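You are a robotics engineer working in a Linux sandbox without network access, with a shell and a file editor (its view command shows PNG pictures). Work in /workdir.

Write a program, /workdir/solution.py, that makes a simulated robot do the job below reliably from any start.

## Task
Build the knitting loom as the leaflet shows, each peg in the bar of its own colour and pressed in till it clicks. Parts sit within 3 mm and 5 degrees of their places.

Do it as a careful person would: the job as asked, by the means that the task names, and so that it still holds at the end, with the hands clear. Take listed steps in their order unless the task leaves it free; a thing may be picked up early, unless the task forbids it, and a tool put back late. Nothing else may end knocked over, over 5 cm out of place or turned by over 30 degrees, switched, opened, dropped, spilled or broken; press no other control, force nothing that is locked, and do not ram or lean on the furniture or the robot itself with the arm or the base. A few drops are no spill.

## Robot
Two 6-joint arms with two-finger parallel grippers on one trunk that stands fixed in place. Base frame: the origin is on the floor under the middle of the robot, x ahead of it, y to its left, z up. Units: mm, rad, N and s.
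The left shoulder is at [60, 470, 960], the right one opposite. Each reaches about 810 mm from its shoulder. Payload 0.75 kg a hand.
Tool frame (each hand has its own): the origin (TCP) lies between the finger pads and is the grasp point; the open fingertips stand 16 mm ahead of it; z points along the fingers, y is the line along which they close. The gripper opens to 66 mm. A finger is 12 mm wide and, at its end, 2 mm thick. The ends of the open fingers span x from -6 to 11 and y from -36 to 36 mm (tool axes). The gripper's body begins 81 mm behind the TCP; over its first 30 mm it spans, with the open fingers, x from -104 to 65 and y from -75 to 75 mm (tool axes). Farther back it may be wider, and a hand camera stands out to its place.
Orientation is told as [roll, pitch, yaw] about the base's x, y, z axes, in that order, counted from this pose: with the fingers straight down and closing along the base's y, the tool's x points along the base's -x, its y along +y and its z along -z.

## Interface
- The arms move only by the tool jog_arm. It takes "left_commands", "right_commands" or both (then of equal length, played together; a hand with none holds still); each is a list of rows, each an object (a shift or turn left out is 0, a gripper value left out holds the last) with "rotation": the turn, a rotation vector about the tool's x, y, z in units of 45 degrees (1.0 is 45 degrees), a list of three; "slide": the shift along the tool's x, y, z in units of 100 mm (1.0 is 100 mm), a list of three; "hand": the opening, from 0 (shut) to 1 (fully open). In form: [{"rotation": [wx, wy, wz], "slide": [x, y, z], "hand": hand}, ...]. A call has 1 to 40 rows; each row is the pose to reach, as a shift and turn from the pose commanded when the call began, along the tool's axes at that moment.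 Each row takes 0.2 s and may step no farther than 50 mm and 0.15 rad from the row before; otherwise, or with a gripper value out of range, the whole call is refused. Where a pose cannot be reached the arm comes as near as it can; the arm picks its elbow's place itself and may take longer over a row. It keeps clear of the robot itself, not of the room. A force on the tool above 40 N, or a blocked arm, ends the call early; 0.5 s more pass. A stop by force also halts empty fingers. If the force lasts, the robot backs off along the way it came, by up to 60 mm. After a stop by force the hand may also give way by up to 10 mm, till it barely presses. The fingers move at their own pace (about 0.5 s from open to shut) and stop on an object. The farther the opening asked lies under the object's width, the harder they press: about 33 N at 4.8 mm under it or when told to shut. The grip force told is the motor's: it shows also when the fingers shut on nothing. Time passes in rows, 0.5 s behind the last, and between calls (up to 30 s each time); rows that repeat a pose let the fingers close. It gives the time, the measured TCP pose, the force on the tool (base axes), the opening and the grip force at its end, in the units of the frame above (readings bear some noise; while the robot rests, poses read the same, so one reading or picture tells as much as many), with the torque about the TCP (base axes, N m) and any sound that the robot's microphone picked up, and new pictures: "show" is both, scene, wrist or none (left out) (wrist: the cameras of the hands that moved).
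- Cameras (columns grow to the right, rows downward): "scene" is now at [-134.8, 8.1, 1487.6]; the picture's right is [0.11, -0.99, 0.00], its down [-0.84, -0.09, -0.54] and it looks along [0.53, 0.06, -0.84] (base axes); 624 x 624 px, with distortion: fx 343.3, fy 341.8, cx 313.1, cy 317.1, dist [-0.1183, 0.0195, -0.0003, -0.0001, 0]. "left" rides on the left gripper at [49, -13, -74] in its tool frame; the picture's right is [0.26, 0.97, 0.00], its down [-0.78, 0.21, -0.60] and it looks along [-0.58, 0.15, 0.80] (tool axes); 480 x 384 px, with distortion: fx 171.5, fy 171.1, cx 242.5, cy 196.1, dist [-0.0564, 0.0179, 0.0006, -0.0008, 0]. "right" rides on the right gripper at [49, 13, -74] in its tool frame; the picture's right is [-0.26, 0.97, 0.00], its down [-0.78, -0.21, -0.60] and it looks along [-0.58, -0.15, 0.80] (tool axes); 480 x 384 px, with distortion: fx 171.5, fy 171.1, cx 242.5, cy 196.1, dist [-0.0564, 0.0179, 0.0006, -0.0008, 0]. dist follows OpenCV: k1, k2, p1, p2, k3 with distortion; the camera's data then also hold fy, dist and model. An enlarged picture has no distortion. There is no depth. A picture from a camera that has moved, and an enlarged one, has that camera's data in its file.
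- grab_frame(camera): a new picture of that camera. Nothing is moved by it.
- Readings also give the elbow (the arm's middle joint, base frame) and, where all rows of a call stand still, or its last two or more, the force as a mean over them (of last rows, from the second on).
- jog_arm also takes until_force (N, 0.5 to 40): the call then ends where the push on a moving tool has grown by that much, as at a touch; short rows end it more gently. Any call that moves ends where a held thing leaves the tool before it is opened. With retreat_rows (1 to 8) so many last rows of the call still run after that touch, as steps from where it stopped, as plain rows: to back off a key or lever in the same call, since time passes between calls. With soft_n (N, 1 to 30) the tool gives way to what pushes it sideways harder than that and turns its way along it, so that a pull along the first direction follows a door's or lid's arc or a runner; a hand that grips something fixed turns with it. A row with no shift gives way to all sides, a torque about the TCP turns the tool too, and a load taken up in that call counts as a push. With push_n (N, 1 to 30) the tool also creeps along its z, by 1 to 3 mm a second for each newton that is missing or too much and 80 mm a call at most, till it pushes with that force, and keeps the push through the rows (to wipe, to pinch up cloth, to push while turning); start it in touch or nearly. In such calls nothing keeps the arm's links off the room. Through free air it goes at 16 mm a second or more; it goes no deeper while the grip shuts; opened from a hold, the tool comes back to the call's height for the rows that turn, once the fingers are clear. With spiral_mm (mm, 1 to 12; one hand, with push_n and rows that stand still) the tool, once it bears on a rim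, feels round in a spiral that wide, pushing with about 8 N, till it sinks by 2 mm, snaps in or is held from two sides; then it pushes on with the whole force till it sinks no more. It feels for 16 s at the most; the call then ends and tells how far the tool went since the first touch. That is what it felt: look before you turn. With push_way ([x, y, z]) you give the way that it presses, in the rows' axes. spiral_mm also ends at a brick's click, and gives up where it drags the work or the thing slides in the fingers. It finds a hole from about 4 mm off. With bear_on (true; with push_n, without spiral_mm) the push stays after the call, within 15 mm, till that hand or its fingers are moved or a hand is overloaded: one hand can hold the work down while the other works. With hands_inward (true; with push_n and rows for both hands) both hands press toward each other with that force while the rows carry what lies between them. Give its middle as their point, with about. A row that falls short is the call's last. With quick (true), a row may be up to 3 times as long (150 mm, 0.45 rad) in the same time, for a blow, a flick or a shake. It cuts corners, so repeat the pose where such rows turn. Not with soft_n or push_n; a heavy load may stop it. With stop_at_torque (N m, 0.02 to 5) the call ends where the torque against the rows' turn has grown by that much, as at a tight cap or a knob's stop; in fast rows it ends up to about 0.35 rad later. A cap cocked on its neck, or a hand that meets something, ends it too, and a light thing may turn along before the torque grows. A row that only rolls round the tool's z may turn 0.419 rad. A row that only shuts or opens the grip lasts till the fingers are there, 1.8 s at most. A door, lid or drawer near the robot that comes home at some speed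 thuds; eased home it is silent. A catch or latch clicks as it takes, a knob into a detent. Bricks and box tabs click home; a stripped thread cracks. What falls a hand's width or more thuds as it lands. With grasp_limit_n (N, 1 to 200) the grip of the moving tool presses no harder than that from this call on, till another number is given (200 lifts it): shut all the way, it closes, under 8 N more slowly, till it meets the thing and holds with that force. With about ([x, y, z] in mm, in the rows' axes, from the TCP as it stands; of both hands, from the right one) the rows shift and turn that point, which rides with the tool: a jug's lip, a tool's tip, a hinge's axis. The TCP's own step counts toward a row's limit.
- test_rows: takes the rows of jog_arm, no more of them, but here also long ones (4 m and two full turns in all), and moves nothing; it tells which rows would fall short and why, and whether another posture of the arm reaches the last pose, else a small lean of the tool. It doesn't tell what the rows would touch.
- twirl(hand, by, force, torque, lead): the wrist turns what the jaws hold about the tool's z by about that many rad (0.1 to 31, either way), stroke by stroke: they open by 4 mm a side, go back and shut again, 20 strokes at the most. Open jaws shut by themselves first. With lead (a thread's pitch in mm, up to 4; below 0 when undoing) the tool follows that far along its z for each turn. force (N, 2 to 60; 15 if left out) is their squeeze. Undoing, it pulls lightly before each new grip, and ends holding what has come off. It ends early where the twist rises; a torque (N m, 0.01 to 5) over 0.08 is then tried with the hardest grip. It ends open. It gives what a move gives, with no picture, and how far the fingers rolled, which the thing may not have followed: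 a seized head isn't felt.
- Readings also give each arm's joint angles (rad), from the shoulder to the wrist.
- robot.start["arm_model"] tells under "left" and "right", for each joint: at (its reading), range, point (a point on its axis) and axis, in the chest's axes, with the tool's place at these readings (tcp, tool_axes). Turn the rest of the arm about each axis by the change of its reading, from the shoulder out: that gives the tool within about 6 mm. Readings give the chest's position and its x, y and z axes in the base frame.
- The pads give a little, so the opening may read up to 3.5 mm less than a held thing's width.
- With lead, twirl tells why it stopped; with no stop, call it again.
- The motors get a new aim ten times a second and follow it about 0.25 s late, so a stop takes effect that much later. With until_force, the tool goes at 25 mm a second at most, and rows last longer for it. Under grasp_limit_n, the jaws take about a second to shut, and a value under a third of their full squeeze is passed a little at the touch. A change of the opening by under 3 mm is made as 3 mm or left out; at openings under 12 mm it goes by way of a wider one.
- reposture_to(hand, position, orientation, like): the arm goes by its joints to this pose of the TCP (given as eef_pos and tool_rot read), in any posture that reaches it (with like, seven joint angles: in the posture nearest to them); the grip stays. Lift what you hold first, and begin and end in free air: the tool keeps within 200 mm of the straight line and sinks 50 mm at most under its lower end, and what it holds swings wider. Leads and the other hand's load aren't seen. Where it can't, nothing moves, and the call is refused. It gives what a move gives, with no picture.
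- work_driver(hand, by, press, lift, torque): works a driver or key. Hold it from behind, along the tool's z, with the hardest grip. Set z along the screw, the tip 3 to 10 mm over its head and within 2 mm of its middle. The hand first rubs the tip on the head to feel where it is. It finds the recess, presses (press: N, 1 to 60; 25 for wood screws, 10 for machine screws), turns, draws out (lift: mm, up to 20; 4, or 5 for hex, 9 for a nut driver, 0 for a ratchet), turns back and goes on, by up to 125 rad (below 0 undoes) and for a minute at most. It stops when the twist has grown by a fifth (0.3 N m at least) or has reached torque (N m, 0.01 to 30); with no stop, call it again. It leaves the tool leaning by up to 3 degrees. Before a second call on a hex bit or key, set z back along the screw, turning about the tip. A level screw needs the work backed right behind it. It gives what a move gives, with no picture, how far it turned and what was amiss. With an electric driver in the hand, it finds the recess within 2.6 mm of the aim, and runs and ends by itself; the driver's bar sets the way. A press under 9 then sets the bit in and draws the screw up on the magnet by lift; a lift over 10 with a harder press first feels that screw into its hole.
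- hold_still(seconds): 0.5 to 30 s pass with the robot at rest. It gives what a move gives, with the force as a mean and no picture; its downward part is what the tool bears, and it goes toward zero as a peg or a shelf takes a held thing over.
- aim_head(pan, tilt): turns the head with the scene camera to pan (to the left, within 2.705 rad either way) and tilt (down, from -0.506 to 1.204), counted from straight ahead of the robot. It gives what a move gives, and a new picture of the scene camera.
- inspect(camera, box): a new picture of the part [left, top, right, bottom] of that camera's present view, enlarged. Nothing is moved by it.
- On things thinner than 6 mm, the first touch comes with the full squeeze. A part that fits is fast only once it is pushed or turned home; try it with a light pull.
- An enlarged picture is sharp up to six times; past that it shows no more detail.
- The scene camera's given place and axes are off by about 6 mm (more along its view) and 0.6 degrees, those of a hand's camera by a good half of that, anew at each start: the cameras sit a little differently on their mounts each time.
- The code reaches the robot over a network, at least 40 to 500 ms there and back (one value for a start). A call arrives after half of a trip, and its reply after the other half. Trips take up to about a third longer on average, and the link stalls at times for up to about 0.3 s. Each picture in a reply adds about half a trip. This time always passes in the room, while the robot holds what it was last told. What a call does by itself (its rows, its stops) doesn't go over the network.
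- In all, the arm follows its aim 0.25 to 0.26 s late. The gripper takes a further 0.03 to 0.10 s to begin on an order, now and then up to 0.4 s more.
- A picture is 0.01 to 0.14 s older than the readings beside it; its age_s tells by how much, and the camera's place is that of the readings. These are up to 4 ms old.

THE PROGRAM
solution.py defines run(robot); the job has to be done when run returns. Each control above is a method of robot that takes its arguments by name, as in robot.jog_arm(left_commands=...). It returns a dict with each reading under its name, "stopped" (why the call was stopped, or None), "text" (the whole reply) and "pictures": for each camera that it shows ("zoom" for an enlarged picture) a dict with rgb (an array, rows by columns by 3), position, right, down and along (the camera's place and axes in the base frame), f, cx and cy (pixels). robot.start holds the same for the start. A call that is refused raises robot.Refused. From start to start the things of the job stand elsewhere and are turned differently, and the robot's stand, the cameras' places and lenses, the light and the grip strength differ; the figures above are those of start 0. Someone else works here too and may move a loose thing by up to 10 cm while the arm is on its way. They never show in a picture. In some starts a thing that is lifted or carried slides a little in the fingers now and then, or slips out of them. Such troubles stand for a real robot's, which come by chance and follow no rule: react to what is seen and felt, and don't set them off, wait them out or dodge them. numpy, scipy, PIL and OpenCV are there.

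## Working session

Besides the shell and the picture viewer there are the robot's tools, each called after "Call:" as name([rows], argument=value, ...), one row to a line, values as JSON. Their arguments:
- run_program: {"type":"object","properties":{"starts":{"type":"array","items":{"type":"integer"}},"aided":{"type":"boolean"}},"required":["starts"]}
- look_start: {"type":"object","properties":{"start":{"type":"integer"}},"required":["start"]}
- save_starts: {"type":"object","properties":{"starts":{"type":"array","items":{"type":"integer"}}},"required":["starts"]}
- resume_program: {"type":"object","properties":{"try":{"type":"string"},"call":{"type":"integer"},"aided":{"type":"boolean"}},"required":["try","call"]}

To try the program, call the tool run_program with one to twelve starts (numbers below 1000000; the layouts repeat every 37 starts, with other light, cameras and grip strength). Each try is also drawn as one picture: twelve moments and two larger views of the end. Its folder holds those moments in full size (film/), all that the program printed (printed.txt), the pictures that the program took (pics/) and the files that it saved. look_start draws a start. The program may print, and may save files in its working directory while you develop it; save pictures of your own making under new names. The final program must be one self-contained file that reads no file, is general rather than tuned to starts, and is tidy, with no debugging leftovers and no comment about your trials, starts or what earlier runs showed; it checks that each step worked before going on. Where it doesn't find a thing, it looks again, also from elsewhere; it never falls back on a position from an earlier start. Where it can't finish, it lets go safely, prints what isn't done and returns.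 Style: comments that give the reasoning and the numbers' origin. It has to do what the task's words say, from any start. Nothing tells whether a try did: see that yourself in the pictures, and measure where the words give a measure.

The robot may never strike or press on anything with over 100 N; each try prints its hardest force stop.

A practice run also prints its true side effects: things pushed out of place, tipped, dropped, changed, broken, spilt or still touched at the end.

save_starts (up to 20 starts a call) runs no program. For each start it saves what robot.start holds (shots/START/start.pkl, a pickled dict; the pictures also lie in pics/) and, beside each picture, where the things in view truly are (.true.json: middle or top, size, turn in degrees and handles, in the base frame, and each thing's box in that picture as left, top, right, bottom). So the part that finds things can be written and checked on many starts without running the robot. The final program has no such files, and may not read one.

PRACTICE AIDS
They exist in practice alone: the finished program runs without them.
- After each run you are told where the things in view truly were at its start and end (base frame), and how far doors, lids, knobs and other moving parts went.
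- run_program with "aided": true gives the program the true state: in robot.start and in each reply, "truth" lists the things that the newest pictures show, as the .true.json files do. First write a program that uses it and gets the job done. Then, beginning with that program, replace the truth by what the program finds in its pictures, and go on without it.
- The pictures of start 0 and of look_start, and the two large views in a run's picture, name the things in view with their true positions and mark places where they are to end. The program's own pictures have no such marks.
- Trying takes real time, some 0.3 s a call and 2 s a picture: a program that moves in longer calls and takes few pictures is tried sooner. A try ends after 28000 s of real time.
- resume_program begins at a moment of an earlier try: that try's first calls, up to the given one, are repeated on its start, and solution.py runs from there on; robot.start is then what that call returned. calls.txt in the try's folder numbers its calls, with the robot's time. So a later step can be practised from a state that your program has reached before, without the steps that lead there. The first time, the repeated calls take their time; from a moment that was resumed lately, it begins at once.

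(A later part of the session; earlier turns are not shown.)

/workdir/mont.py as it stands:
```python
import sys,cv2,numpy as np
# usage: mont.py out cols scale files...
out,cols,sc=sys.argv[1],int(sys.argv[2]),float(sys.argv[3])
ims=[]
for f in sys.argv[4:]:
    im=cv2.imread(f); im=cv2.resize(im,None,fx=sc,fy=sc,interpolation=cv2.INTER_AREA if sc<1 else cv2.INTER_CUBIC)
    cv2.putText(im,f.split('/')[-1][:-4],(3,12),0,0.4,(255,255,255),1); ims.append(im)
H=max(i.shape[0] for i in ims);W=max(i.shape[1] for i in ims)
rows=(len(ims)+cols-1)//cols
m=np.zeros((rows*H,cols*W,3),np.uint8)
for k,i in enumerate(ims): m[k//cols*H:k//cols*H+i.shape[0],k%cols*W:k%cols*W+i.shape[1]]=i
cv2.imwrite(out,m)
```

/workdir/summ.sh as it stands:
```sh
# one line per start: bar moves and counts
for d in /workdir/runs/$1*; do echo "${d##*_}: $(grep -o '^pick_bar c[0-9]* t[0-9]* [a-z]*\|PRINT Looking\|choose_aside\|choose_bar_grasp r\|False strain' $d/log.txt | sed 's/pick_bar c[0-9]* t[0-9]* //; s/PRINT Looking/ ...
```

```bash
cd /workdir; cat src/f_plan.py; cat dbg.py hooks.py
```

```text
# ---------------------------------------------------------------- planning
# The leaflet, seen from above: teal and pink lie 90 mm apart, and with teal on the left
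# (+y), yellow crosses them at the near end and purple at the far one.

HALF = SPAN / 2
PLACES = {TEAL: shift(0, HALF, 0), PINK: shift(0, -HALF, 0),
          YELLOW: pose(turn(UP * np.pi / 2), (-HALF, 0, 0)),
          PURPLE: pose(turn(UP * np.pi / 2), (HALF, 0, 0))}
# Its panels 4 to 6, as (the peg's colour, the bar on top there, x, y).
PEG_PANELS = (
    [(colour, bar, x, y) for colour, y in ((PINK, -HALF), (TEAL, HALF))
     for bar, x in ((YELLOW, -HALF), (PURPLE, HALF))],
    [(colour, colour, x, y) for colour, y in ((PINK, -HALF), (TEAL, HALF)) for x in HOLES[1:3]],
    [(colour, colour, x, y) for colour, x in ((PURPLE, HALF), (YELLOW, -HALF)) for y in HOLES[1:3]])
NOTCHES = np.array([(-HALF, 0, BAR_HEIGHT / 2), (HALF, 0, BAR_HEIGHT / 2)])
BAR_OPENING = 32.0                          # 6 mm beside a bar
PEG_OPENING, PEG_RELEASE = 21.0, 17.5       # 4 and 2 mm beside a peg's head
FINGERS_AT_BAR = FingerShape(BAR_OPENING).surface()
FINGERS_AT_PEG = FingerShape(PEG_OPENING).surface()
FINGERS_AT_HOLE = np.vstack([FingerShape(opening).surface() for opening in (8.6, PEG_RELEASE)])
FINGERS_WIDE = FingerShape(FULL_OPENING).surface()
# What a bar takes up of the table, with the open fingers at its middle.
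FOOTPRINT = np.array([(x, y, 9) for x in np.linspace(-66, 66, 9) for y in (-10, 10)]
                     + [(x, y, 9) for x in (-8, 8) for y in (-22, 22)], float)
LOOM_FOOTPRINT = np.vstack([apply(place, FOOTPRINT) for place in PLACES.values()])


def crowding(room):
    """Cost of passing this close to something; the hand arrives within about 1.5 mm."""
    return (max(4.0 - room, 0) / 1.2) ** 2


def beyond(poses, hand, radius, scale):
    """Cost of lying farther than radius from the hand's shoulder."""
    reach = np.linalg.norm(poses[:, :2, 3] - hand.arm.shoulder[:2], axis=1)
    return (np.maximum(reach - radius, 0) / scale) ** 2


def spots(bench, footprint, yaws):
    """Poses on a grid at which the footprint lies well on the bare table and clear of the
    rack, with its points for each."""
    poses = np.array([flat(x, y, yaw) for x in range(280, 640, 12) for y in range(-80, 320, 12)
                      for yaw in yaws])
    points = np.einsum("nij,kj->nki", poses[:, :3, :3], footprint) + poses[:, None, :3, 3]
    fine = (bench.room_on_table(points).min(1) > 18) & (bench.rack.distance(points).min(1) > 22)
    fine &= poses[:, 1, 3] < bench.left
    if not fine.any():
        raise Trouble("no free place on the table")
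    return poses[fine], points[fine]


def choose_site(bench):
    """Where to build: near the shoulder of the arm that reaches the rack, and square to it,
    as the fingers then pass between the pegs. Bars that lie there must be moved first."""
    poses, points = spots(bench, LOOM_FOOTPRINT, np.arange(-4, 5) * 0.15)
    hand = min(bench.hands, key=lambda hand: max(
        np.linalg.norm(peg.middle - hand.arm.shoulder) for peg in bench.pegs))
    askew = heading(poses[:, :3, 0].T) - heading((poses[:, :3, 3] - hand.arm.shoulder).T)
    cost = beyond(poses, hand, 540, 45) + beyond(poses, bench.hands[0], 500, 30)
    cost += (wrap(askew, np.pi / 2) / 0.4) ** 2
    cost += (np.maximum(40 - bench.room_on_table(points).min(1), 0) / 25) ** 2
    for i, colour in enumerate(PLACES):
        if i:
            cost += bench.bars[colour].distance(points[:, :i * len(FOOTPRINT)]).min(1) < 12
    return poses[cost.argmin()]


def bar_landing(bench, hand, bar, grasp, place):
    """A bar is the same from both ends: (cost, the half turn or none) for laying it down."""
    def cost(flip):
        turned = wrap(heading((place @ flip)[:3, 0]) - heading(bar.T[:3, 0]))
        room = bench.room(apply(place @ flip @ grasp, FINGERS_AT_BAR), [bar])
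        return hand.strain(place @ flip @ grasp) + (turned / 1.2) ** 2 + crowding(room + 1)
    return min(((cost(flip), flip) for flip in (np.eye(4), HALF_TURN)), key=lambda option: option[0])


def choose_aside(bench, hand, site):
    """A free place for the held bar: close by, off the site and easy to reach again."""
    bar = hand.held
    poses, points = spots(bench, FOOTPRINT, heading(bar.T[:3, 0]) + np.arange(-3, 4) * 0.45)
    others = [other for other in bench.bars.values() if other is not bar]
    others += [Part(bar.shape, site @ place) for place in PLACES.values()]
    room = np.min([other.distance(points).min(1) for other in others], 0)
    cost = (np.maximum(22 - room, 0) / 4) ** 2 + 20 * (room < 16)
    cost += np.linalg.norm(poses[:, :3, 3] - bar.middle, axis=1) / 100
    cost += abs(wrap(heading(poses[:, :3, 0].T) - heading(bar.T[:3, 0]))) + beyond(poses, hand, 530, 25)
    likely = cost.argsort()[:80]
    return poses[min(likely, key=lambda i: cost[i] + bar_landing(
        bench, hand, bar, inverse(hand.grip), poses[i])[0])]


def bar_grasp(yaw, pitch, roll, along, fingers):
    """The tool in a bar's frame, the fingers astride it and their tips 4 mm above the table."""
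    R = turn(UP * yaw) @ turn([roll, 0, 0]) @ tool_turn(0, pitch)
    T = pose(R, (along, 0, 0) - R @ (PAD + (6 * pitch, 0, 0)))
    return shift((4 - apply(T, fingers)[:, 2].min()) * UP) @ T


def choose_bar_grasp(bench, bar, place):
    """(hand, grasp, is it square). From straight above where the arm reaches, else leaning
    along the bar. A bar that is too far for that is pinched askew, which turns it towards
    the arm; such a grip serves only to fetch it nearer."""
    best = np.inf, None, None, None
    for skew, roll, pitch, along, hand, way in product(
            (0, -0.3, 0.3, -0.55, 0.55, -0.8, 0.8), (0, -0.1, 0.1), (0, 0.15, 0.3, 0.45, 0.58, 0.7),
            (0, -12, 12, -25, 25), bench.hands, (0, np.pi)):
        square = not (skew or roll or abs(along) > 12 or pitch > 0.5)
        cost = (pitch / 0.3) ** 2 + (skew / 0.45) ** 2 + (roll / 0.1) ** 2 + (along / 20) ** 2
        cost += (0 if square else 5) + bench.whim()
        if cost < best[0]:
            fingers = FINGERS_AT_BAR if square else FINGERS_WIDE
            grasp = bar_grasp(way + skew, pitch, roll, along, fingers)
            cost += hand.strain(bar.T @ grasp)
        if cost < best[0]:
            cost += crowding(bench.room(apply(bar.T @ grasp, fingers)) + 1)
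            if square and place is not None:
                cost += bar_landing(bench, hand, bar, grasp, place)[0]
        if cost < best[0]:
            best = cost, hand, grasp, square
    if best[1] is None:
        raise Trouble(f"the {bar.name} is out of reach")
    return best[1:]


def peg_grasp(at, yaw, tilt):
    """The tool at a peg that stands with its tip at this point. The pads take the shaft
    just under the head, and the tilt lets the camera see the pin."""
    R = tool_turn(yaw, tilt)
    return pose(R, at + 35.5 * UP - R @ (4.0, 0.0, 6.0))


def choose_yaw(bench, hand, tool_at, at, peg, fingers):
    """(cost, yaw) for the pose tool_at(yaw) at a peg's place: room for the fingers, a free
    view of the place, and as nearly in the arm's own plane as that allows."""
    best, ahead = (np.inf, None), heading(at - hand.arm.shoulder)
    near = [other for other in bench.pegs if other is not peg and np.linalg.norm(other.T[:3, 3] - at) < 80]
    for off in sorted(np.arange(-15, 16) * 0.09, key=abs):
        T = tool_at(ahead + off)
        cost = (off / 0.45) ** 2 + hand.strain(T) + bench.whim()
        if cost < best[0]:
            eye, points = (T @ hand.camera)[:3, 3], at + np.outer((15, 20, 25), UP)
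            cost += 0.3 * sum(hidden_by(other, eye, points).sum() for other in near)
            cost += crowding(bench.room(apply(T, fingers), [peg]))
            best = min(best, (cost, ahead + off))
    return best


def choose_peg(bench, pegs, hole, busy):
    """(hand, peg, (yaw, tilt)) for filling a hole. The tilt taken at the rack stays at the
    hole, and the hand that is at work is preferred."""
    best = np.inf, None, None, None
    for hand, tilt in product(bench.hands, (0.55, 0.45, 0.65, 0.35, 0.72)):
        there = ((tilt - 0.52) / 0.15) ** 2 + 1.5 * (hand is not busy) + bench.whim()
        if there < best[0]:
            there += choose_yaw(bench, hand, lambda yaw: peg_grasp(hole, yaw, tilt), hole, None,
                                FINGERS_AT_HOLE)[0]
        for peg in pegs:
            if there < best[0]:
                at = peg.T[:3, 3]
                cost, yaw = choose_yaw(bench, hand, lambda yaw: peg_grasp(at, yaw, tilt), at, peg,
                                       FINGERS_AT_PEG)
                if there + cost < best[0]:
                    best = there + cost, hand, peg, (yaw, tilt)
    if best[1] is None:
        raise Trouble("no peg of the right colour within reach")
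    return best[1:]




def tilt_of(grip):
    """The tool's tilt at which a peg that is held so stands upright."""
    return np.arctan2(-grip[0, 2], -grip[2, 2])


def over_hole(grip, hole, yaw):
    """The tool when a peg that is held so stands with its tip at this point."""
    R = tool_turn(yaw, tilt_of(grip))
    R = turn(np.cross(R @ grip[:3, 2], UP)) @ R
    return pose(R, hole - R @ grip[:3, 3])


def choose_approach(bench, hand, grip, hole, peg):
    """(cost, yaw). Outside these tilts the camera does not see both the pin and the hole."""
    if not 0.1 < tilt_of(grip) < 1.1:
        return np.inf, None
    return choose_yaw(bench, hand, lambda yaw: over_hole(grip, hole, yaw), hole, peg, FINGERS_AT_HOLE)


# ---------------------------------------------------------------- planning for a fallen peg

def pinch(yaw, pitch, along):
    """The tool in a lying peg's frame, its fingertips 1 mm above the table."""
    return inverse(LYING) @ shift(-3 * UP) @ bar_grasp(yaw, pitch, 0, along, FINGERS_AT_PEG)


# Leaning 0.62 rad over the head, the gripper's body clears the table by 20 mm, and again by
# 35 mm when it has stood the peg up. Any other pinch serves only to lay the peg down handier.
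STANDING_UP = 0.0, -0.62, 12


def effort(bench, hand, tool, peg, fingers=FINGERS_AT_PEG):
    return hand.strain(tool) + crowding(bench.room(apply(tool, fingers) + 3 * UP, [peg]))


def choose_socket(bench, hand, grip, hole, peg):
    """(cost, slot). Held at an awkward angle, a peg may go more easily into a free slot of
    the rack, to be taken anew, than into its hole; for the hole itself the slot is None."""
    return min(((choose_approach(bench, hand, grip, at, peg)[0], slot) for at, slot in [(hole, None)]
                + [((bench.rack.T @ slot)[:3, 3], slot) for slot in bench.free(bench.rack)]),
               key=lambda option: option[0])


def standing_up_costs(bench, hole, peg):
    return {hand: choose_socket(bench, hand, inverse(pinch(*STANDING_UP)), hole, peg)[0]
            for hand in bench.hands}


def choose_pinch(bench, peg, hole):
    """(hand, grasp, opening) for a lying peg. Pinched askew, it turns square to the pads."""
    then, best = standing_up_costs(bench, hole, peg), (np.inf, None, None, None)
    for skew in (0, -0.35, 0.35, -0.7, 0.7):
        opening = PEG_OPENING + 18 * abs(skew)
        fingers = FingerShape(opening).surface()
        for hand, way, pitch, along in product(bench.hands, (0.0, np.pi), (-0.62, -0.3, 0, 0.3, 0.6), (12, 2)):
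            direct = (way, pitch, along) == STANDING_UP and then[hand] < 12
            cost = (skew / 0.4) ** 2 + (then[hand] if direct else 12 + pitch ** 2) + bench.whim()
            if cost < best[0]:
                grasp = pinch(way + skew, pitch, along)
                cost += effort(bench, hand, peg.T @ grasp, peg, fingers)
            if cost < best[0]:
                best = cost, hand, grasp, opening
    if best[1] is None:
        raise Trouble(f"the {peg.name} is out of reach")
    return best[1:]


def choose_peg_aside(bench, hand, hole):
    """Where to lay the held peg down so that a hand can stand it up from there."""
    peg, grasp = hand.held, pinch(*STANDING_UP)
    poses, points = spots(bench, FOOTPRINT * 0.4, np.arange(16) * np.pi / 8)
    room = np.min([part.distance(points).min(1) for part in bench.standing()], 0)
    poses = poses[(room > 22) & (bench.room_on_table(points).min(1) > 30)]      # it may roll
    then, best = standing_up_costs(bench, hole, peg), (30.0, None)
    for T in bench.dice.permutation(poses)[:1500] @ LYING:
        for taker in bench.hands:
            tools = (hand, T @ inverse(hand.grip)), (taker, T @ grasp)
            if then[taker] + sum(one.strain(tool) for one, tool in tools) < best[0]:
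                cost = then[taker] + sum(effort(bench, one, tool, peg) for one, tool in tools)
                best = min(best, (cost, T), key=lambda option: option[0])
    if best[1] is None:
        raise Trouble(f"no way to stand the {peg.name} up")
    return best[1]
import json,glob,os,pickle,time
np.set_printoptions(suppress=True,precision=2,linewidth=170)
def overlay(view,parts,screens=(),sc=1.5,text=''):
    im=cv2.resize(np.clip(view.image,0,255).astype(np.uint8)[:,:,::-1],None,fx=sc,fy=sc,interpolation=cv2.INTER_CUBIC).copy()
    index,local,pixel,normal,found=find_edges(view,parts,screens,2)
    if len(index):
        T=np.array([p.T for p in parts])[index]; uv=view.project(np.einsum('nij,nj->ni',T[:,:3,:3],local)+T[:,:3,3]); r=dot(uv-pixel,normal)
        for p,e,f in zip(uv,r,found):
            x,y=np.round((p+.5)*sc-.5).astype(int); im[y:y+1+(sc>1.2),x:x+1+(sc>1.2)]=(255,0,0) if f and abs(e)<1 else (0,0,255)
    cv2.putText(im,text,(3,14),0,.45,(0,0,0),3); cv2.putText(im,text,(3,14),0,.45,(255,255,255),1)
    return im
def loadpic(f):
    d=json.load(open(f[:-4]+'.json')); d['rgb']=cv2.imread(f)[:,:,::-1].copy(); return d
def L(*a): print(*a,file=open('log.txt','a'))
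S6=np.repeat([1,180/np.pi],3)
class Spy:
    def __init__(s,robot): s._r=robot; s.start=robot.start; s.Refused=robot.Refused; s.n=0; s.seen=set(); s.clock=0; s.truth=None
    def __getattr__(s,name):
        def call(**k):
            s.n+=1; r=getattr(s._r,name)(**k); s.clock=r.get('clock',s.clock); s.truth=r.get('truth',s.truth)
            for l in r['text'].split('\n'):
                if l and not l.startswith(('left','right','chest','clock','head pan','stops so','taken')) and 'it has an f' not in l:
                    key=(name,l[:14])
                    if name in('inspect','grab_frame','aim_head') and key in s.seen: continue
                    s.seen.add(key); L('   TEXT',s.n,name,l[:230])
            new=set(r)-s.seen; s.seen|=new
            new=[k for k in new if not k.startswith(('left','right','taken')) and 'it has an f' not in k]
            if new and s.n>1: L('   KEYS',{k:str(r[k])[:80] for k in new})
            return r
        return call

N=[0]; SPY=[None]; _match=Bench.match
def match(self,eye,view,focus,look):
    P=self.parts; pre=dict(parts=[(p.name,p.colour,p.T,P.index(p.host) if p.host else -1) for p in P],focus=[P.index(p) for p in focus],look=look,held=[P.index(h.held) if h.held else -1 for h in self.hands],T=view.T,side=getattr(eye,'side',None),
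        eye={k:copy(getattr(eye,k)) for k in('reading','error','camera','opening','grip') if hasattr(eye,k)})
    [setattr(p,'tally',0*p.tally) for p in self.parts]; ok=_match(self,eye,view,focus,look); N[0]+=1
    parts=self.standing()+([eye.held] if eye.held else []); tag={FIRST_LOOK:'FIRST',AFTER_TRAVEL:'wide',CLOSE_LOOK:'close'}.get(look,'other')
    odd=[p for p in self.standing() if p not in self.pegs and seen(p)>=60 and support(p)<.4 and p not in focus]
    f=lambda ps:' '.join('%s %d:%.2f'%(p.name.replace(' ','')[:7]+p.name[-3:-2],seen(*self.group(p)),support(*self.group(p))) for p in ps)
    L(f' v{N[0]:03d} c{SPY[0].n}',getattr(eye,'side','head')[0],tag,'z' if view.focal[0]>200 else 'w','OK' if ok else 'NO',(eye.error*S6).round(1),f(focus if hasattr(eye,'side') else [p for p in parts if not p.host]),('ODD '+f(odd)) if odd and ok else '',
      ('grip %s %s'%(eye.grip[:3,3].round(1),(eye.grip[:3,2]*57.3).round(0))) if eye.held else '')
    cv2.imwrite(f'v{N[0]:03d}.jpg',overlay(view,parts,[eye.fingers()] if hasattr(eye,'side') else [],1.5 if hasattr(eye,'side') else 1,f'{N[0]} {tag} {ok}'),[1,80])
    pickle.dump(dict(pre=pre,ok=ok,call=SPY[0].n,T=view.T,gain=eye.gain,parts=[(p.name,p.colour,p.T,p in focus,p is eye.held) for p in parts],pose=eye.pose,opening=getattr(eye,'opening',0)),open('states.pkl','ab'))
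    return ok
Bench.match=match
def logged(cls,name,show=lambda a,r:''):
    fn=getattr(cls,name) if cls else globals()[name]
    def w(*a,**k):
        if cls is Builder and name not in('miss','check_bars','check_pegs','press_peg'): L(f'{name} c{SPY[0].n} t{SPY[0].clock:.0f}',*[x.name if isinstance(x,Part) else x.side if isinstance(x,Hand) else x for x in a[1:] if isinstance(x,(Part,Hand,tuple))])
        t=time.time(); r=fn(*a,**k); s=show(a,r)
        if s: L('     ',name,s,'(%.1fs)'%(time.time()-t) if time.time()-t>.3 else '')
        return r
    if cls: setattr(cls,name,w)
    else: globals()[name]=w
P3=lambda T:'%.1f %.1f %.1f'%(T[0,3],T[1,3],np.degrees(heading(T[:3,0])))
for n in('survey','pick_bar','lay','pick_peg','insert','press_peg','give_up'):
    if hasattr(Builder,n): logged(Builder,n)
logged(Builder,'miss',lambda a,r:'%.2f h%.1f a%.1f'%(r[0],r[1],r[2]*57.3)+' F%s w%.1f lag%s'%(a[1].force.round(0),a[1].opening,a[1].lag[:3].round(1)))
logged(Bench,'seek',lambda a,r:f'{a[2].name} {r} {P3(a[2].T)} {seen(a[2]):.0f}:{support(a[2]):.2f}')
logged(Bench,'seek_held',lambda a,r:f'{seen(a[1].held):.0f}:{support(a[1].held):.2f} {a[1].grip[:3,3]} x{a[1].grip[:3,0]*57.3} z{a[1].grip[:3,2]*57.3} w{a[1].opening}')
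logged(Hand,'find_fingers',lambda a,r:f'{r} {(a[0].camera-a[0].told_camera)[:3,3]} gain {a[0].gain}')
logged(Bench,'locate',lambda a,r:str((a[1].error*S6).round(1)))
logged(Builder,'check_bars',lambda a,r:f'{a[0].joined} '+' '.join('%.2f'%a[0].off_place(c) for c in PLACES))
logged(Builder,'check_pegs',lambda a,r:' '.join('%.1f/%.2f'%(p.T[2,3]-a[0].seat(h)[2],support(p)) for h,p in a[0].placed().items()))
_print=print
def print(*a,**k):
    if 'file' not in k: L('PRINT',*a)
    _print(*a,**k)
logged(Hand,'press',lambda a,r:f'{a[2]} {r} F{a[0].force}')
logged(None,'choose_site',lambda a,r:P3(r)); logged(None,'choose_aside',lambda a,r:P3(r))
logged(None,'choose_bar_grasp',lambda a,r:f'{r[0].side} {r[1][:3,3]} z{r[1][:3,2]} y{r[1][:3,1]} {r[2]} strain {r[0].strain(a[1].T@r[1]):.1f}')
logged(None,'choose_peg',lambda a,r:f'{r[0].side} {r[1].T[:2,3]} yaw {r[2][0]:.2f} off {r[2][0]-heading(r[1].T[:3,3]-r[0].arm.shoulder):.2f} tilt {r[2][1]}')
logged(Bench,'seek_peg',lambda a,r:f'{a[2].name} {r} {a[2].middle} axis {a[2].T[:3,2]} host {a[2].host and a[2].host.name} perched {a[2].perched}')
logged(Bench,'perch',lambda a,r:a[2] not in a[0].pegs and f'{a[2].name} {a[2].middle}')
logged(None,'choose_pinch',lambda a,r:f'{r[0].side} tilt {tilt_of(inverse(r[1])):.2f} open {r[2]:.0f} z{(a[1].T@r[1])[:3,2]} strain {r[0].strain(a[1].T@r[1]):.1f} effort {effort(a[0],r[0],a[1].T@r[1],a[1]):.1f}')
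logged(None,'choose_peg_aside',lambda a,r:f'{r[:3,3]} axis {r[:3,2]}')
logged(None,'choose_socket',lambda a,r:f'{a[1].side} tilt {tilt_of(a[2]):.2f} cost {r[0]:.1f} {None if r[1] is None else r[1][:2,3]}')
logged(None,'notch_offset',lambda a,r:'%.2f'%r)
import io,base64,zlib
class Pk(pickle.Pickler):
    def persistent_id(s,o):
        if isinstance(o,Spy): return 'spy'
        if isinstance(o,type) and o.__name__ in globals() and globals()[o.__name__] is o and o.__module__==Builder.__module__: return o.__name__
        if isinstance(o,np.ndarray) and o.size>150000: return 'big'
class Upk(pickle.Unpickler):
    def persistent_load(s,k): return SPY[0] if k=='spy' else None if k=='big' else globals()[k]
_step=Builder.step
def step(self):
    f=io.BytesIO(); Pk(f,2).dump(self); os.makedirs('st',exist_ok=True); open('st/%d.z'%SPY[0].n,'wb').write(zlib.compress(f.getvalue())); return _step(self)
Builder.step=step
_run=run
def run(robot):
    import traceback
    SPY[0]=Spy(robot); t=time.time()
    try:
        if 'RESUME' in globals():
            SPY[0].n=RESUME[0]; b=Upk(io.BytesIO(zlib.decompress(base64.b64decode(RESUME[1])))).load(); b.work(RESUME[2:]==(1,)) or b.give_up()
        else: _run(SPY[0])
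    except Exception: L(traceback.format_exc()); print(traceback.format_exc().strip().split('\n')[-1][-120:])
    L('END calls',SPY[0].n,'clock',SPY[0].clock,'real %.0f'%(time.time()-t))
```

```bash
cd /workdir; sh summ.sh 034; for d in runs/034*; do echo "== ${d##*_}"; grep -n 'PRINT\|^DROP \|^END\|Error' $d/log.txt | cut -c1-90 | sed 's/PRINT Looking again: //' | awk '{printf "%s | ", $0} END{print ""}'; done
```

```text
start74: yellow> teal pink yellow purple~> purple ! ! ! ! ! ! ! ! !  | pink 0.3 | NO 9 END calls 697 clock 1337.9 real 2056
start75: yellow> teal pink yellow purple~> ! purple ! ! ! ! ! ! ! ! ! !  | pink 0.8 0.6 0.3 | NO 21 END calls 518 clock 877.4 real 1464
start76: yellow> ! yellow> pink> teal ! teal pink yellow purple ! ! ! ! !  | pink 1.1 0.7 | NO 11 END calls 731 clock 1263.7 real 2144
start77: yellow> teal pink yellow purple~> purple ! ! ! ! ! ! ! ! ! ! ! !  | pink 0.8 0.3 | NO 30 END calls 657 clock 1103.7 real 1794
start78: teal pink yellow purple ! ! ! ! ! ! ! ! !  | pink 0.6 0.8 0.3 | NO 16 END calls 364 clock 692.4 real 1043
start80: yellow> pink> teal pink yellow purple ! ! ! ! ! ! ! ! ! ! ! ! ! !  | pink 1.0 1.3 0.3 | NO 11 END calls 621 clock 1267.6 real 1726
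start81: yellow> teal pink yellow purple~> purple ! ! ! ! ! ! ! ! !  | pink 0.7 1.2 0.3 | NO 21 END calls 435 clock 798.4 real 1264
start82: yellow> teal pink yellow purple~> purple ! ! ! ! ! ! ! ! !  | pink 0.7 1.0 0.4 | NO 18 END calls 442 clock 754.4 real 1265
start83: teal pink yellow ! yellow purple~> purple ! ! ! ! ! !  | pink 0.6 0.9 0.2 | NO 8 END calls 636 clock 1008.6 real 1729
start87: yellow> pink> teal pink pink yellow purple~> purple ! ! ! ! ! ! ! !  | pink 1.8 0.6 0.2 | NO 16 END calls 343 clock 749.9 real 966
start89: yellow> teal pink yellow purple~> ! purple ! purple ! purple ! purple ! ! ! !  | pink 0.9 0.6 | NO 16 END calls 234 clock 435.8 real 620
start92: yellow> pink> ! pink> pink> pink> pink> pink> pink> pink> pink ! pink> pink> pink> pink> pink> pink> pink> pink> pink> pink> pink> pink> pink> pink> pink> pink> pink> pink> pink> pink> pink> pink> teal pink yellow purple~> purple ! ! ! ! ! ! ! !  | pink 0.3 0.5 0.9 | NO 19 END calls 1089 clock 1730.1 real 2386
== start74
240:DROP teal peg f 0.04 [464.77 -38.9  849.3 ] c 278 | 244:cannot make out the teal peg. | 246:PRINT The teal peg has slipped out of the fingers. | 434:DROP yellow peg f 0.19 [409.49 -30.09 849.11] c 506 | 438:cannot make out the yellow peg. | 440:PRINT The yellow peg has slipped out of the fingers. | 519:cannot make out the rack. | 526:the hand's camera knows nothing that it sees. | 533:the hand's camera knows nothing that it sees. | 540:the hand's camera knows nothing that it sees. | 544:stopped in row 3 (right hand): the force on the tool passed its l | 573:the hand does not settle. | 595:cannot make out the yellow peg. | 623:PRINT The loom is built: four bars joined and twelve pegs clicked in. | 624:END calls 697 clock 1337.9 real 2056 | 
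== start75
112:DROP purple bar f 0.04 [565.37  64.67 779.66] c 123 | 116:cannot make out the purple bar. | 118:PRINT The purple bar has slipped out of the fingers. | 201:the purple bar does not go into its place. | 307:DROP pink peg f 0.60 [357.75   2.32 851.95] c 328 | 311:cannot make out the pink peg. | 313:PRINT The pink peg has slipped out of the fingers. | 420:cannot make out the pink peg. | 432:cannot make out the pink peg. | 444:cannot make out the pink peg. | 456:cannot make out the pink peg. | 470:cannot make out the pink peg. | 482:cannot make out the pink peg. | 494:cannot make out the pink peg. | 506:cannot make out the pink peg. | 508:PRINT Not done: a pink peg, a purple peg, a purple peg, a yellow peg, a yellow peg | 509:END calls 518 clock 877.4 real 1464 | 
== start76
25:DROP yellow bar f 0.49 [325.59 126.83 799.89] c 22 | 29:cannot make out the yellow bar. | 31:PRINT The yellow bar has slipped out of the fingers. | 83:stopped in row 7 (left hand): the held thing left the tool; the co | 85:PRINT The teal bar has slipped out of the fingers. | 282:DROP pink peg f 0.96 [367.64  -3.89 854.54] c 311 | 286:cannot make out the pink peg. | 288:PRINT The pink peg has slipped out of the fingers. | 311:cannot make out the pink peg. | 403:the fingers do not get down round the pink peg. | 482:DROP pink peg f 0.99 [341.03  18.2  873.08] c 532 | 486:cannot make out the pink peg. | 488:PRINT The pink peg has slipped out of the fingers. | 650:the pink peg did not click. | 655:PRINT The loom is built: four bars joined and twelve pegs clicked in. | 656:END calls 731 clock 1263.7 real 2144 | 
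== start77
231:DROP pink peg f 0.79 [337.07   7.2  852.96] c 259 | 235:cannot make out the pink peg. | 237:PRINT The pink peg has slipped out of the fingers. | 256:cannot make out the pink peg. | 426:the hand does not settle. | 470:the pink peg does not go into its place. | 505:the pink peg did not click. | 562:the pink peg does not find its hole. | 569:the hand's camera knows nothing that it sees. | 576:the hand's camera knows nothing that it sees. | 583:the hand's camera knows nothing that it sees. | 590:the hand's camera knows nothing that it sees. | 597:the hand's camera knows nothing that it sees. | 604:the hand's camera knows nothing that it sees. | 606:PRINT Not done: a pink peg, a purple peg, a purple peg, a yellow peg, a yellow peg | 607:END calls 657 clock 1103.7 real 1794 | 
== start78
217:DROP teal peg f 0.21 [546.57 102.79 851.76] c 243 | 221:cannot make out the teal peg. | 223:PRINT The teal peg has slipped out of the fingers. | 260:cannot make out the teal peg. | 272:cannot make out the teal peg. | 284:cannot make out the teal peg. | 301:the pink peg did not click. | 313:cannot make out the teal peg. | 325:cannot make out the teal peg. | 337:cannot make out the teal peg. | 349:cannot make out the teal peg. | 351:PRINT Not done: a pink peg, a pink peg, a teal peg, a purple peg, a purple peg, a yell | 352:END calls 364 clock 692.4 real 1043 | 
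== start80
267:DROP teal peg f 0.12 [401.94 -76.08 861.22] c 309 | 271:cannot make out the teal peg. | 273:PRINT The teal peg has slipped out of the fingers. | 286:cannot make out the teal peg. | 298:cannot make out the teal peg. | 310:cannot make out the teal peg. | 356:the hand does not settle. | 366:the hand's camera knows nothing that it sees. | 411:the hand does not settle. | 442:the hand does not settle. | 459:the pink peg did not click. | 490:the hand does not settle. | 521:the hand does not settle. | 552:the hand does not settle. | 583:the hand does not settle. | 604:DROP teal peg f 0.52 [303.45  69.53 860.81] c 612 | 608:cannot make out the teal peg. | 610:PRINT The teal peg has slipped out of the fingers. | 611:PRINT Not done: a pink peg, a pink peg, a teal peg, a purple peg, a purple peg, a yell | 612:END calls 621 clock 1267.6 real 1726 | 
== start81
261:DROP teal peg f 0.33 [479.48  17.32 848.7 ] c 300 | 265:cannot make out the teal peg. | 267:PRINT The teal peg has slipped out of the fingers. | 305:cannot make out the teal peg. | 326:cannot make out the teal peg. | 340:cannot make out the teal peg. | 352:cannot make out the teal peg. | 369:the pink peg did not click. | 381:cannot make out the teal peg. | 393:cannot make out the teal peg. | 407:cannot make out the teal peg. | 409:PRINT Not done: a pink peg, a pink peg, a teal peg, a purple peg, a purple peg, a yell | 410:END calls 435 clock 798.4 real 1264 | 
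== start82
223:DROP pink peg f 0.69 [381.93  -8.89 854.58] c 256 | 227:cannot make out the pink peg. | 229:PRINT The pink peg has slipped out of the fingers. | 328:cannot make out the pink peg. | 340:cannot make out the pink peg. | 352:cannot make out the pink peg. | 364:cannot make out the pink peg. | 376:cannot make out the pink peg. | 388:cannot make out the pink peg. | 400:cannot make out the pink peg. | 412:cannot make out the pink peg. | 414:PRINT Not done: a pink peg, a purple peg, a purple peg, a yellow peg, a yellow peg | 415:END calls 442 clock 754.4 real 1265 | 
== start83
95:DROP yellow bar f 0.76 [333.79 146.7  816.5 ] c 107 | 99:cannot make out the yellow bar. | 101:PRINT The yellow bar has slipped out of the fingers. | 306:DROP teal peg f 0.92 [427.5  128.48 874.12] c 342 | 311:cannot make out the teal peg. | 313:PRINT The teal peg has slipped out of the fingers. | 372:the hand does not settle. | 452:the hand does not settle. | 496:the hand does not settle. | 528:the hand does not settle. | 580:the hand does not settle. | 626:ValueError: cannot convert float NaN to integer | 628:PRINT ValueError: cannot convert float NaN to integer | 629:END calls 636 clock 1008.6 real 1729 | 
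== start87
238:DROP teal peg f 0.81 [350.12  58.87 874.19] c 272 | 243:cannot make out the teal peg. | 245:PRINT The teal peg has slipped out of the fingers. | 258:cannot make out the teal peg. | 270:cannot make out the teal peg. | 282:cannot make out the teal peg. | 294:cannot make out the teal peg. | 306:cannot make out the teal peg. | 318:cannot make out the teal peg. | 330:cannot make out the teal peg. | 332:PRINT Not done: a pink peg, a pink peg, a teal peg, a pink peg, a pink peg, a teal peg | 333:END calls 343 clock 749.9 real 966 | 
== start89
128:DROP purple bar f 0.69 [502.69  89.35 799.39] c 142 | 132:cannot make out the purple bar. | 134:PRINT The purple bar has slipped out of the fingers. | 146:cannot make out the purple bar. | 156:cannot make out the purple bar. | 166:cannot make out the purple bar. | 186:cannot make out the purple bar. | 196:cannot make out the purple bar. | 206:cannot make out the purple bar. | 216:cannot make out the purple bar. | 218:PRINT Not done: the purple bar, a pink peg, a pink peg, a teal peg, a teal peg, a pink | 219:END calls 234 clock 435.8 real 620 | 
== start92
43:DROP pink bar f 0.07 [421.33  53.85 791.81] c 44 | 47:cannot make out the pink bar. | 49:PRINT The pink bar has slipped out of the fingers. | 186:cannot make out the pink bar. | 770:DROP teal peg f 0.28 [448.91 -30.36 862.05] c 905 | 774:cannot make out the teal peg. | 776:PRINT The teal peg has slipped out of the fingers. | 867:cannot make out the teal peg. | 879:cannot make out the teal peg. | 891:cannot make out the teal peg. | 903:cannot make out the teal peg. | 917:cannot make out the teal peg. | 929:cannot make out the teal peg. | 946:the pink peg did not click. | 948:PRINT Not done: a pink peg, a pink peg, a pink peg, a teal peg, a purple peg, a purple | 949:END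 calls 1089 clock 1730.1 real 2386 | 
```

```bash
cd /workdir; W=190; sed -n 40,110p runs/034_start92/log.txt | cut -c1-$W
```

```text
      seek_held 149:0.99 [ 5.9  -0.09 20.85] x[-56.69   0.21   8.31] z[ -8.31   0.06 -56.69] w18.9 
      choose_aside 472.0 40.0 -111.8 (0.4s)
lay c43 t71 left
DROP pink bar f 0.07 [421.33  53.85 791.81] c 44
 v012 c49 l wide w NO [ 12.4 -17.2  -1.9   1.   -1.9   1.6] pinkbarb 85:0.02  grip [ 5.9 -0.1 20.9] [ -8.   0. -57.]
      seek_held 68:0.01 [ 5.9  -0.09 20.85] x[-56.69   0.21   8.31] z[ -8.31   0.06 -56.69] w0.0 (0.3s)
 v013 c49 l FIRST w NO [ 12.4 -17.2  -1.9   1.   -1.9   1.6] pinkbarb 85:0.02  grip [ 5.9 -0.1 20.9] [ -8.   0. -57.]
PRINT Looking again: cannot make out the pink bar.
survey c49 t82
PRINT The pink bar has slipped out of the fingers.
 v014 c54 h wide z OK [-0.4 -0.3  2.1  0.7  0.6  0.2] tealbarb 314:0.95 pinkbarb 0:0.50 yellowbb 295:0.96 purplebb 317:0.96 racka 1653:0.85  
      perch pink bar [422.88  57.18 749.  ] 
      seek pink bar True 422.9 57.2 -40.4 307:0.21 (0.9s)
 v015 c54 h close z OK [-0.4 -0.3  2.3  0.7  0.6  0.2] tealbarb 313:0.95 pinkbarb 316:0.92 yellowbb 295:0.96 purplebb 316:0.96 racka 1652:0.86  
      check_bars [] 87.25 24.68 142.94 139.89 
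pick_bar c54 t91 pink bar
      choose_bar_grasp left [ 3.  0. 20.] z[ 0.  0. -1.] y[0. 1. 0.] True strain 0.2 
      locate [ 14.2 -16.9  -2.3   1.5  -2.2   2.2] (4.8s)
 v016 c59 l wide w OK [ 13.2 -16.7  -2.2   1.5  -2.2   2. ] pinkbarb 201:0.99  
 v017 c61 l close w OK [ 13.2 -16.6  -2.4   1.5  -2.2   2. ] pinkbarb 187:0.99  
      miss 1.25 h21.1 a0.2 F[ 1. -2.  3.] w32.0 lag[-1.7  3.2 -8.4] 
 v018 c63 l close w OK [ 13.2 -16.6  -2.3   1.5  -2.2   1.9] pinkbarb 175:0.97  
      miss 0.75 h0.6 a0.2 F[ 3. -4.  3.] w32.0 lag[-1.7  3.2 -8.4] 
      seek_held 144:0.99 [ 3.45 -0.14 19.93] x[-57.3    0.15  -0.13] z[  0.13   0.1  -57.3 ] w18.9 
      choose_aside 340.0 172.0 -40.2 (0.4s)
lay c66 t113 left
 v019 c69 l wide w OK [ 13.2 -16.6  -2.3   1.5  -2.2   1.9] pinkbarb 144:0.97  grip [ 3.5 -0.1 19.9] [  0.   0. -57.]
 v020 c71 l wide w OK [ 13.2 -16.6  -2.3   1.5  -2.2   1.9] pinkbarb 144:0.97  grip [ 3.5 -0.2 19.9] [  0.   0. -57.]
      miss 1.38 h5.7 a0.2 F[ 2. -2.  3.] w18.9 lag[-2.2  3.9 -7.4] 
 v021 c73 l wide w OK [ 13.2 -16.6  -2.3   1.5  -2.2   1.9] pinkbarb 143:0.96  grip [ 3.5 -0.2 19.9] [  0.   0. -57.]
      miss 0.40 h0.3 a0.2 F[ 0. -2.  2.] w18.9 lag[-2.2  3.9 -7.4] 
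survey c75 t126
 v022 c78 h wide z OK [-0.3 -0.7  2.6  0.7  0.6  0.3] tealbarb 306:0.95 pinkbarb 319:0.89 yellowbb 295:0.96 purplebb 316:0.95 racka 1652:0.87  
      check_bars [] 86.96 88.41 131.72 122.68 
pick_bar c78 t131 pink bar
      choose_bar_grasp left [ 3.  0. 20.] z[ 0.  0. -1.] y[0. 1. 0.] True strain 0.0 
 v023 c81 l wide w OK [ 13.  -16.7  -1.4   1.1  -1.7   1.1] pinkbarb 202:0.99  
 v024 c83 l close w OK [ 12.7 -17.   -1.4   1.   -1.7   1.1] pinkbarb 188:0.99 ODD tealbarb 87:0.27 
      miss 1.00 h21.7 a0.2 F[ 2. -2.  3.] w31.9 lag[-3.1  4.8 -7.5] 
 v025 c85 l close w OK [ 12.7 -17.1  -1.8   1.   -1.7   1.1] pinkbarb 177:0.96  
      miss 0.62 h-0.0 a0.2 F[ 2. -2.  4.] w31.9 lag[-3.1  4.8 -7.5] 
      seek_held 145:0.97 [ 3.22 -0.12 19.5 ] x[-57.3   -0.02   0.14] z[ -0.14   0.14 -57.3 ] w18.9 
      choose_aside 340.0 172.0 -41.1 (0.4s)
lay c88 t146 left
 v026 c91 l wide w OK [ 12.7 -17.1  -1.8   1.   -1.7   1.1] pinkbarb 145:0.96  grip [ 3.2 -0.1 19.5] [ -0.   0. -57.]
 v027 c93 l wide w OK [ 12.7 -17.1  -1.8   1.   -1.7   1.1] pinkbarb 144:0.95  grip [ 3.2 -0.2 19.5] [ -0.   0. -57.]
      miss 2.09 h5.7 a0.4 F[ 2. -2.  2.] w18.9 lag[-2.4  4.4 -6.7] 
 v028 c95 l wide w OK [ 12.7 -17.1  -1.8   1.   -1.7   1.1] pinkbarb 145:0.93  grip [ 3.2 -0.2 19.5] [ -0.   0. -57.]
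      miss 0.97 h1.6 a0.5 F[ 2. -2.  4.] w18.9 lag[-2.4  4.4 -6.7] 
survey c97 t159
 v029 c100 h wide z OK [-0.2 -1.   2.5  0.7  0.6  0.3] tealbarb 306:0.95 pinkbarb 318:0.87 yellowbb 294:0.96 purplebb 315:0.97 racka 1652:0.86  
      check_bars [] 86.60 88.95 131.61 122.68 
pick_bar c100 t164 pink bar
      choose_bar_grasp left [ 3.  0. 20.] z[ 0.  0. -1.] y[0. 1. 0.] True strain 0.0 
 v030 c103 l wide w OK [ 13.4 -16.6  -1.5   0.7  -1.5   0.9] pinkbarb 201:0.99  
 v031 c105 l close w OK [ 12.9 -17.3  -1.4   0.7  -1.5   0.8] pinkbarb 190:0.96  
      miss 1.35 h22.9 a0.2 F[ 1. -2.  4.] w31.9 lag[-2.8  5.  -7.7] 
 v032 c107 l close w OK [ 13.1 -17.2  -1.7   0.8  -1.6   0.8] pinkbarb 177:0.97  
      miss 1.02 h-1.3 a0.3 F[ 1. -2.  4.] w31.9 lag[-2.8  5.  -7.7] 
      seek_held 146:0.95 [ 2.66 -0.1  18.38] x[-57.3    0.17   0.16] z[ -0.16   0.16 -57.3 ] w18.9 
      choose_aside 340.0 172.0 -41.0 (0.4s)
lay c110 t180 left
 v033 c113 l wide w OK [ 13.1 -17.2  -1.7   0.8  -1.6   0.8] pinkbarb 146:0.95  grip [ 2.7 -0.1 18.4] [ -0.   0. -57.]
 v034 c115 l wide w OK [ 13.1 -17.2  -1.7   0.8  -1.6   0.8] pinkbarb 146:0.94  grip [ 2.7 -0.1 18.4] [ -0.   0. -57.]
      miss 0.92 h6.3 a0.1 F[ 2. -2.  3.] w18.9 lag[-2.5  4.5 -6.9] 
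 v035 c117 l wide w OK [ 13.1 -17.2  -1.7   0.8  -1.6   0.8] pinkbarb 145:0.92  grip [ 2.7 -0.2 18.4] [ -0.   0. -57.]
      miss 0.73 h1.1 a0.2 F[ 3. -1.  2.] w18.9 lag[-2.5  4.5 -6.9] 
survey c119 t192
 v036 c122 h wide z OK [-0.2 -1.3  2.6  0.7  0.6  0.4] tealbarb 307:0.96 pinkbarb 318:0.89 yellowbb 295:0.95 purplebb 316:0.97 racka 1652:0.87  
      check_bars [] 86.22 89.34 131.67 122.64 
pick_bar c122 t197 pink bar
```

```bash
cd /workdir; W=190; sed -n 215,305p runs/034_start78/log.txt | cut -c1-$W
```

```text
 v088 c242 l close z OK [14.3 -5.  -1.   0.1  0.6  0.6] tealpegp 95:0.85  grip [17.8  0.3 35.7] [-24.  -0. -52.]
insert c242 t435 left teal bar
DROP teal peg f 0.21 [546.57 102.79 851.76] c 243
 v089 c248 l wide w NO [14.3 -5.  -1.   0.1  0.6  0.6] tealbarb 816:0.84 tealpegp 67:0.05  grip [17.8  0.3 35.7] [-24.  -0. -52.]
      seek_held 91:0.01 [17.77  0.27 35.74] x[-51.94  -0.31  24.19] z[-24.19  -0.17 -51.94] w0.0 
 v090 c248 l FIRST w NO [14.3 -5.  -1.   0.1  0.6  0.6] tealbarb 818:0.84 tealpegp 67:0.06  grip [17.8  0.3 35.7] [-24.  -0. -52.]
PRINT Looking again: cannot make out the teal peg.
survey c248 t446
PRINT The teal peg has slipped out of the fingers.
 v091 c252 h wide z OK [-3.4 -3.3  6.7  0.   0.3 -0.3] tealbarb 1297:0.90 racka 1119:0.84 tealpegp 0:0.50  
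      seek_peg teal peg True [562.99 108.8  746.09] axis [0.99 0.14 0.02] host None perched False (1.2s)
 v092 c252 h close z OK [-3.4 -3.4  6.9  0.1  0.3 -0.2] tealbarb 1298:0.90 racka 1119:0.84 tealpegp 185:0.80  
 v093 c253 h close z OK [-3.3 -3.2  7.6  0.   0.5 -0.2] tealbarb 1232:0.92 racka 3:0.50 tealpegp 167:0.76  
      check_pegs 1.4/0.70 0.5/0.93 -0.4/0.86 -0.1/0.90 
pick_peg c253 t454 (1, 1, -15.0, 45.0)
      choose_peg left [543.65  22.17] yaw -1.20 off -0.45 tilt 0.45 
      locate [14.7 -5.5 -0.6  0.4  1.   0.2] (2.6s)
 v094 c258 l wide w OK [13.9 -5.  -0.8  0.4  0.8  0.2] racka 777:0.85  
 v095 c260 l close z OK [13.9 -5.  -1.1  0.4  0.8  0.2] tealpegp 134:0.69  
      miss 2.06 h28.4 a0.4 F[ 4. -4.  2.] w20.9 lag[-0.8  0.9 -2.1] 
 v096 c262 l close z OK [13.9 -5.  -1.1  0.4  0.8  0.2] tealpegp 135:0.69  
      miss 1.00 h28.4 a0.4 F[ 4. -2.  4.] w20.9 lag[-1.3  0.9 -3.4] 
 v097 c264 l close z OK [13.9 -5.  -1.   0.4  0.8  0.2] tealpegp 128:0.86  
      miss 0.73 h-0.3 a0.3 F[ 0. -1.  3.] w20.9 lag[-1.3  0.9 -3.4] 
 v098 c267 l close z OK [13.9 -5.  -1.1  0.4  0.8  0.2] tealpegp 103:0.86  grip [19.7  0.3 36.7] [-25.  -0. -52.]
insert c267 t483 left teal bar
 v099 c270 l wide w OK [14.9 -4.   0.4  0.4  0.2  0.4] tealbarb 794:0.88 tealpegp 102:0.90  grip [19.9 -0.1 36.4] [-24.   0. -52.]
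 v100 c272 l close z OK [15.  -3.8 -0.3  0.2  0.4  0.4] tealbarb 347:0.96 tealpegp 90:0.97  grip [19.8  0.3 36.3] [-24.  -0. -52.]
      miss 0.32 h31.5 a0.5 F[ 1. -1.  3.] w8.8 lag[-2.   2.2 -5.6] 
 v101 c274 l close z OK [15.2 -3.8 -0.3  0.1  0.5  0.4] tealbarb 308:0.97 tealpegp 102:0.92  grip [19.8  0.4 36.7] [-25.  -0. -52.]
      miss 1.07 h18.0 a0.3 F[ 2. -2.  4.] w8.8 lag[-2.1  2.4 -5.3] 
 v102 c276 l close z OK [15.2 -3.8 -0.5  0.1  0.5  0.4] tealbarb 318:0.97 tealpegp 99:0.95  grip [19.8  0.4 36.8] [-25.  -0. -52.]
      miss 1.36 h19.8 a0.3 F[ 1. -2.  3.] w8.8 lag[-2.4  2.9 -5.9] 
 v103 c278 l close z OK [15.2 -3.7 -0.4  0.1  0.5  0.4] tealbarb 308:0.96 tealpegp 99:0.95  grip [19.8  0.4 36.9] [-25.  -0. -52.]
      miss 0.22 h18.5 a0.2 F[ 2. -1.  4.] w8.8 lag[-2.3  3.1 -5.6] 
 v104 c280 l close z OK [14.8 -3.5 -0.2 -0.   0.4  0.4] tealbarb 283:0.96  grip [19.5  0.3 37.1] [-25.  -0. -52.]
      miss 0.10 h7.1 a0.3 F[ 1. -1.  5.] w8.8 lag[-2.3  3.1 -5.6] 
   TEXT 281 jog_arm heard: snap
      press 16 snap F[ 0.4  1.4 16.8] (9.2s)
pick_peg c284 t516 (1, 1, 15.0, 45.0)
      choose_socket left tilt 0.93 cost 0.0 [-90.  19.] 
      choose_socket right tilt 0.93 cost 0.7 [-90.  19.] 
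      choose_pinch left tilt 1.85 open 27 z[ 0.29 -0.06 -0.96] strain 1.1 effort 1.1 (0.5s)
 v105 c287 l wide w NO [14.8 -3.5 -0.2 -0.   0.4  0.4] tealpegp 87:0.05  
 v106 c287 l FIRST w NO [14.8 -3.5 -0.2 -0.   0.4  0.4] tealpegp 84:0.08  
PRINT Looking again: cannot make out the teal peg.
survey c287 t522
 v107 c290 h wide z OK [-3.  -4.2  6.8  0.1  0.4 -0.2] tealbarb 1392:0.89 racka 1025:0.80 tealpegp 178:0.78  
 v108 c291 h close z OK [-3.  -3.9  7.8  0.   0.6 -0.2] tealbarb 1334:0.92 racka 66:0.97 tealpegp 163:0.76  
      check_pegs 1.8/0.69 0.3/0.92 -0.2/0.88 0.5/0.91 -0.1/0.95 
pick_peg c291 t529 (1, 1, 15.0, 45.0)
      choose_socket left tilt 0.93 cost 0.0 [-90.  19.] 
      choose_socket right tilt 0.93 cost 1.4 [-54. -19.] 
      choose_pinch left tilt 1.85 open 21 z[ 0.29  0.04 -0.96] strain 2.6 effort 2.6 (0.5s)
      locate [16.  -5.2 -0.4  0.3  0.3  0.6] (4.3s)
 v109 c296 l wide w NO [16.  -5.2 -0.4  0.3  0.3  0.6] tealpegp 109:0.02  
 v110 c296 l FIRST w NO [16.  -5.2 -0.4  0.3  0.3  0.6] tealpegp 111:0.19  
PRINT Looking again: cannot make out the teal peg.
survey c296 t542
 v111 c299 h wide z OK [-3.3 -4.5  7.4  0.1  0.5 -0.1] tealbarb 1395:0.89 racka 1017:0.83 tealpegp 179:0.78  
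 v112 c300 h close z OK [-3.2 -4.1  8.   0.   0.6 -0.1] tealbarb 1320:0.92 racka 14:0.91 tealpegp 165:0.73  
      check_pegs 2.4/0.78 0.3/0.93 -0.1/0.88 0.5/0.94 -0.1/0.93 
pick_peg c300 t549 (1, 1, 15.0, 45.0)
      choose_socket left tilt 0.93 cost 0.7 [18. 19.] 
      choose_socket right tilt 0.93 cost 1.1 [-54. -19.] 
      choose_pinch left tilt 1.85 open 27 z[ 0.29 -0.06 -0.96] strain 1.0 effort 1.0 (0.5s)
      locate [15.7 -5.2 -0.3  0.1  0.5  0.6] (3.1s)
 v113 c305 l wide w NO [15.7 -5.2 -0.3  0.1  0.5  0.6] tealpegp 114:0.04  
 v114 c305 l FIRST w NO [15.7 -5.2 -0.3  0.1  0.5  0.6] tealpegp 114:0.06  
PRINT Looking again: cannot make out the teal peg.
survey c305 t561
 v115 c308 h wide z OK [-3.5 -4.5  7.5  0.1  0.5 -0.1] tealbarb 1394:0.90 racka 1016:0.83 tealpegp 179:0.78  
 v116 c309 h close z OK [-3.4 -4.2  8.   0.   0.6 -0.1] tealbarb 1327:0.93 racka 14:0.91 tealpegp 165:0.72  
      check_pegs 3.0/0.79 0.3/0.93 -0.2/0.89 0.5/0.95 -0.1/0.93 
      choose_peg left [473.79 130.99] yaw -1.23 off -0.54 tilt 0.65 (0.4s)
      locate [13.2 -5.7  0.   0.2  0.8  0.5] (4.0s)
 v117 c314 l wide w OK [12.6 -6.1 -0.2  0.   0.8  0.2] tealbarb 408:0.75  
 v118 c316 l close z OK [12.5 -6.5  0.3  0.1  0.9  0.2] pinkpegp 136:0.93  
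      miss 2.22 h27.8 a0.4 F[ 1. -0.  3.] w20.7 lag[-2.   2.4 -6. ] 
 v119 c318 l close z OK [12.5 -6.7  0.   0.1  0.9  0.2] pinkpegp 135:0.96  
      miss 0.95 h25.1 a0.1 F[ 1. -1.  4.] w20.7 lag[-2.4  2.5 -5.7] 
 v120 c320 l close z OK [12.8 -7.2 -0.   0.2  0.9  0.2] pinkpegp 124:0.97  
      miss 0.45 h-1.4 a0.4 F[-1.  1.  4.] w20.7 lag[-2.4  2.5 -5.7] 
      press 16  F[-0.8 -2.6 20.7] (10.1s)
      press 23  F[ 2.7 -3.7 25.4] (5.8s)
      press 30  F[ 1.1 -3.8 31.3] (5.6s)
PRINT Looking again: the pink peg did not click.
survey c327 t608
 v121 c329 h wide z OK [-4.  -4.4  7.3  0.2  0.4 -0.3] tealbarb 1398:0.89 racka 1018:0.79 tealpegp 179:0.74  
 v122 c330 h close z OK [-3.8 -4.1  7.9  0.   0.6 -0.3] tealbarb 1336:0.92 racka 66:0.95 tealpegp 162:0.77  
      check_pegs 0.8/0.81 0.3/0.92 -0.1/0.85 0.3/0.92 -0.1/0.94 
```

```bash
cd /workdir; r=runs/034_start; python3 mont.py m.png 3 0.7 ${r}78/v093.jpg ${r}78/v106.jpg ${r}78/v110.jpg $(for s in 81 82 87; do grep -m3 'FIRST w NO' ${r}$s/log.txt | tail -2 | awk -v p=${r}$s '{print p"/"$1".jpg"}'; done); for s in 75 81 82 87 92; do grep -m1 -A0 'seek_peg' ${r}$s/log.txt | cut -c1-150; done
```

```text
      seek_peg pink peg True [346.35 -16.3  763.83] axis [ 0.46 -0.85 -0.25] host None perched True (1.2s)
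      seek_peg teal peg True [492.93  17.72 746.09] axis [-1.    0.05  0.02] host None perched False (1.0s)
      seek_peg pink peg True [386.08 -13.02 746.09] axis [ 1.   -0.05  0.02] host None perched False (1.1s)
      seek_peg teal peg True [364.37  59.19 746.78] axis [ 0.97  0.1  -0.21] host None perched True (1.1s)
      seek_peg teal peg True [461.12 -31.62 746.09] axis [ 1.   -0.05  0.02] host None perched False (1.1s)
```

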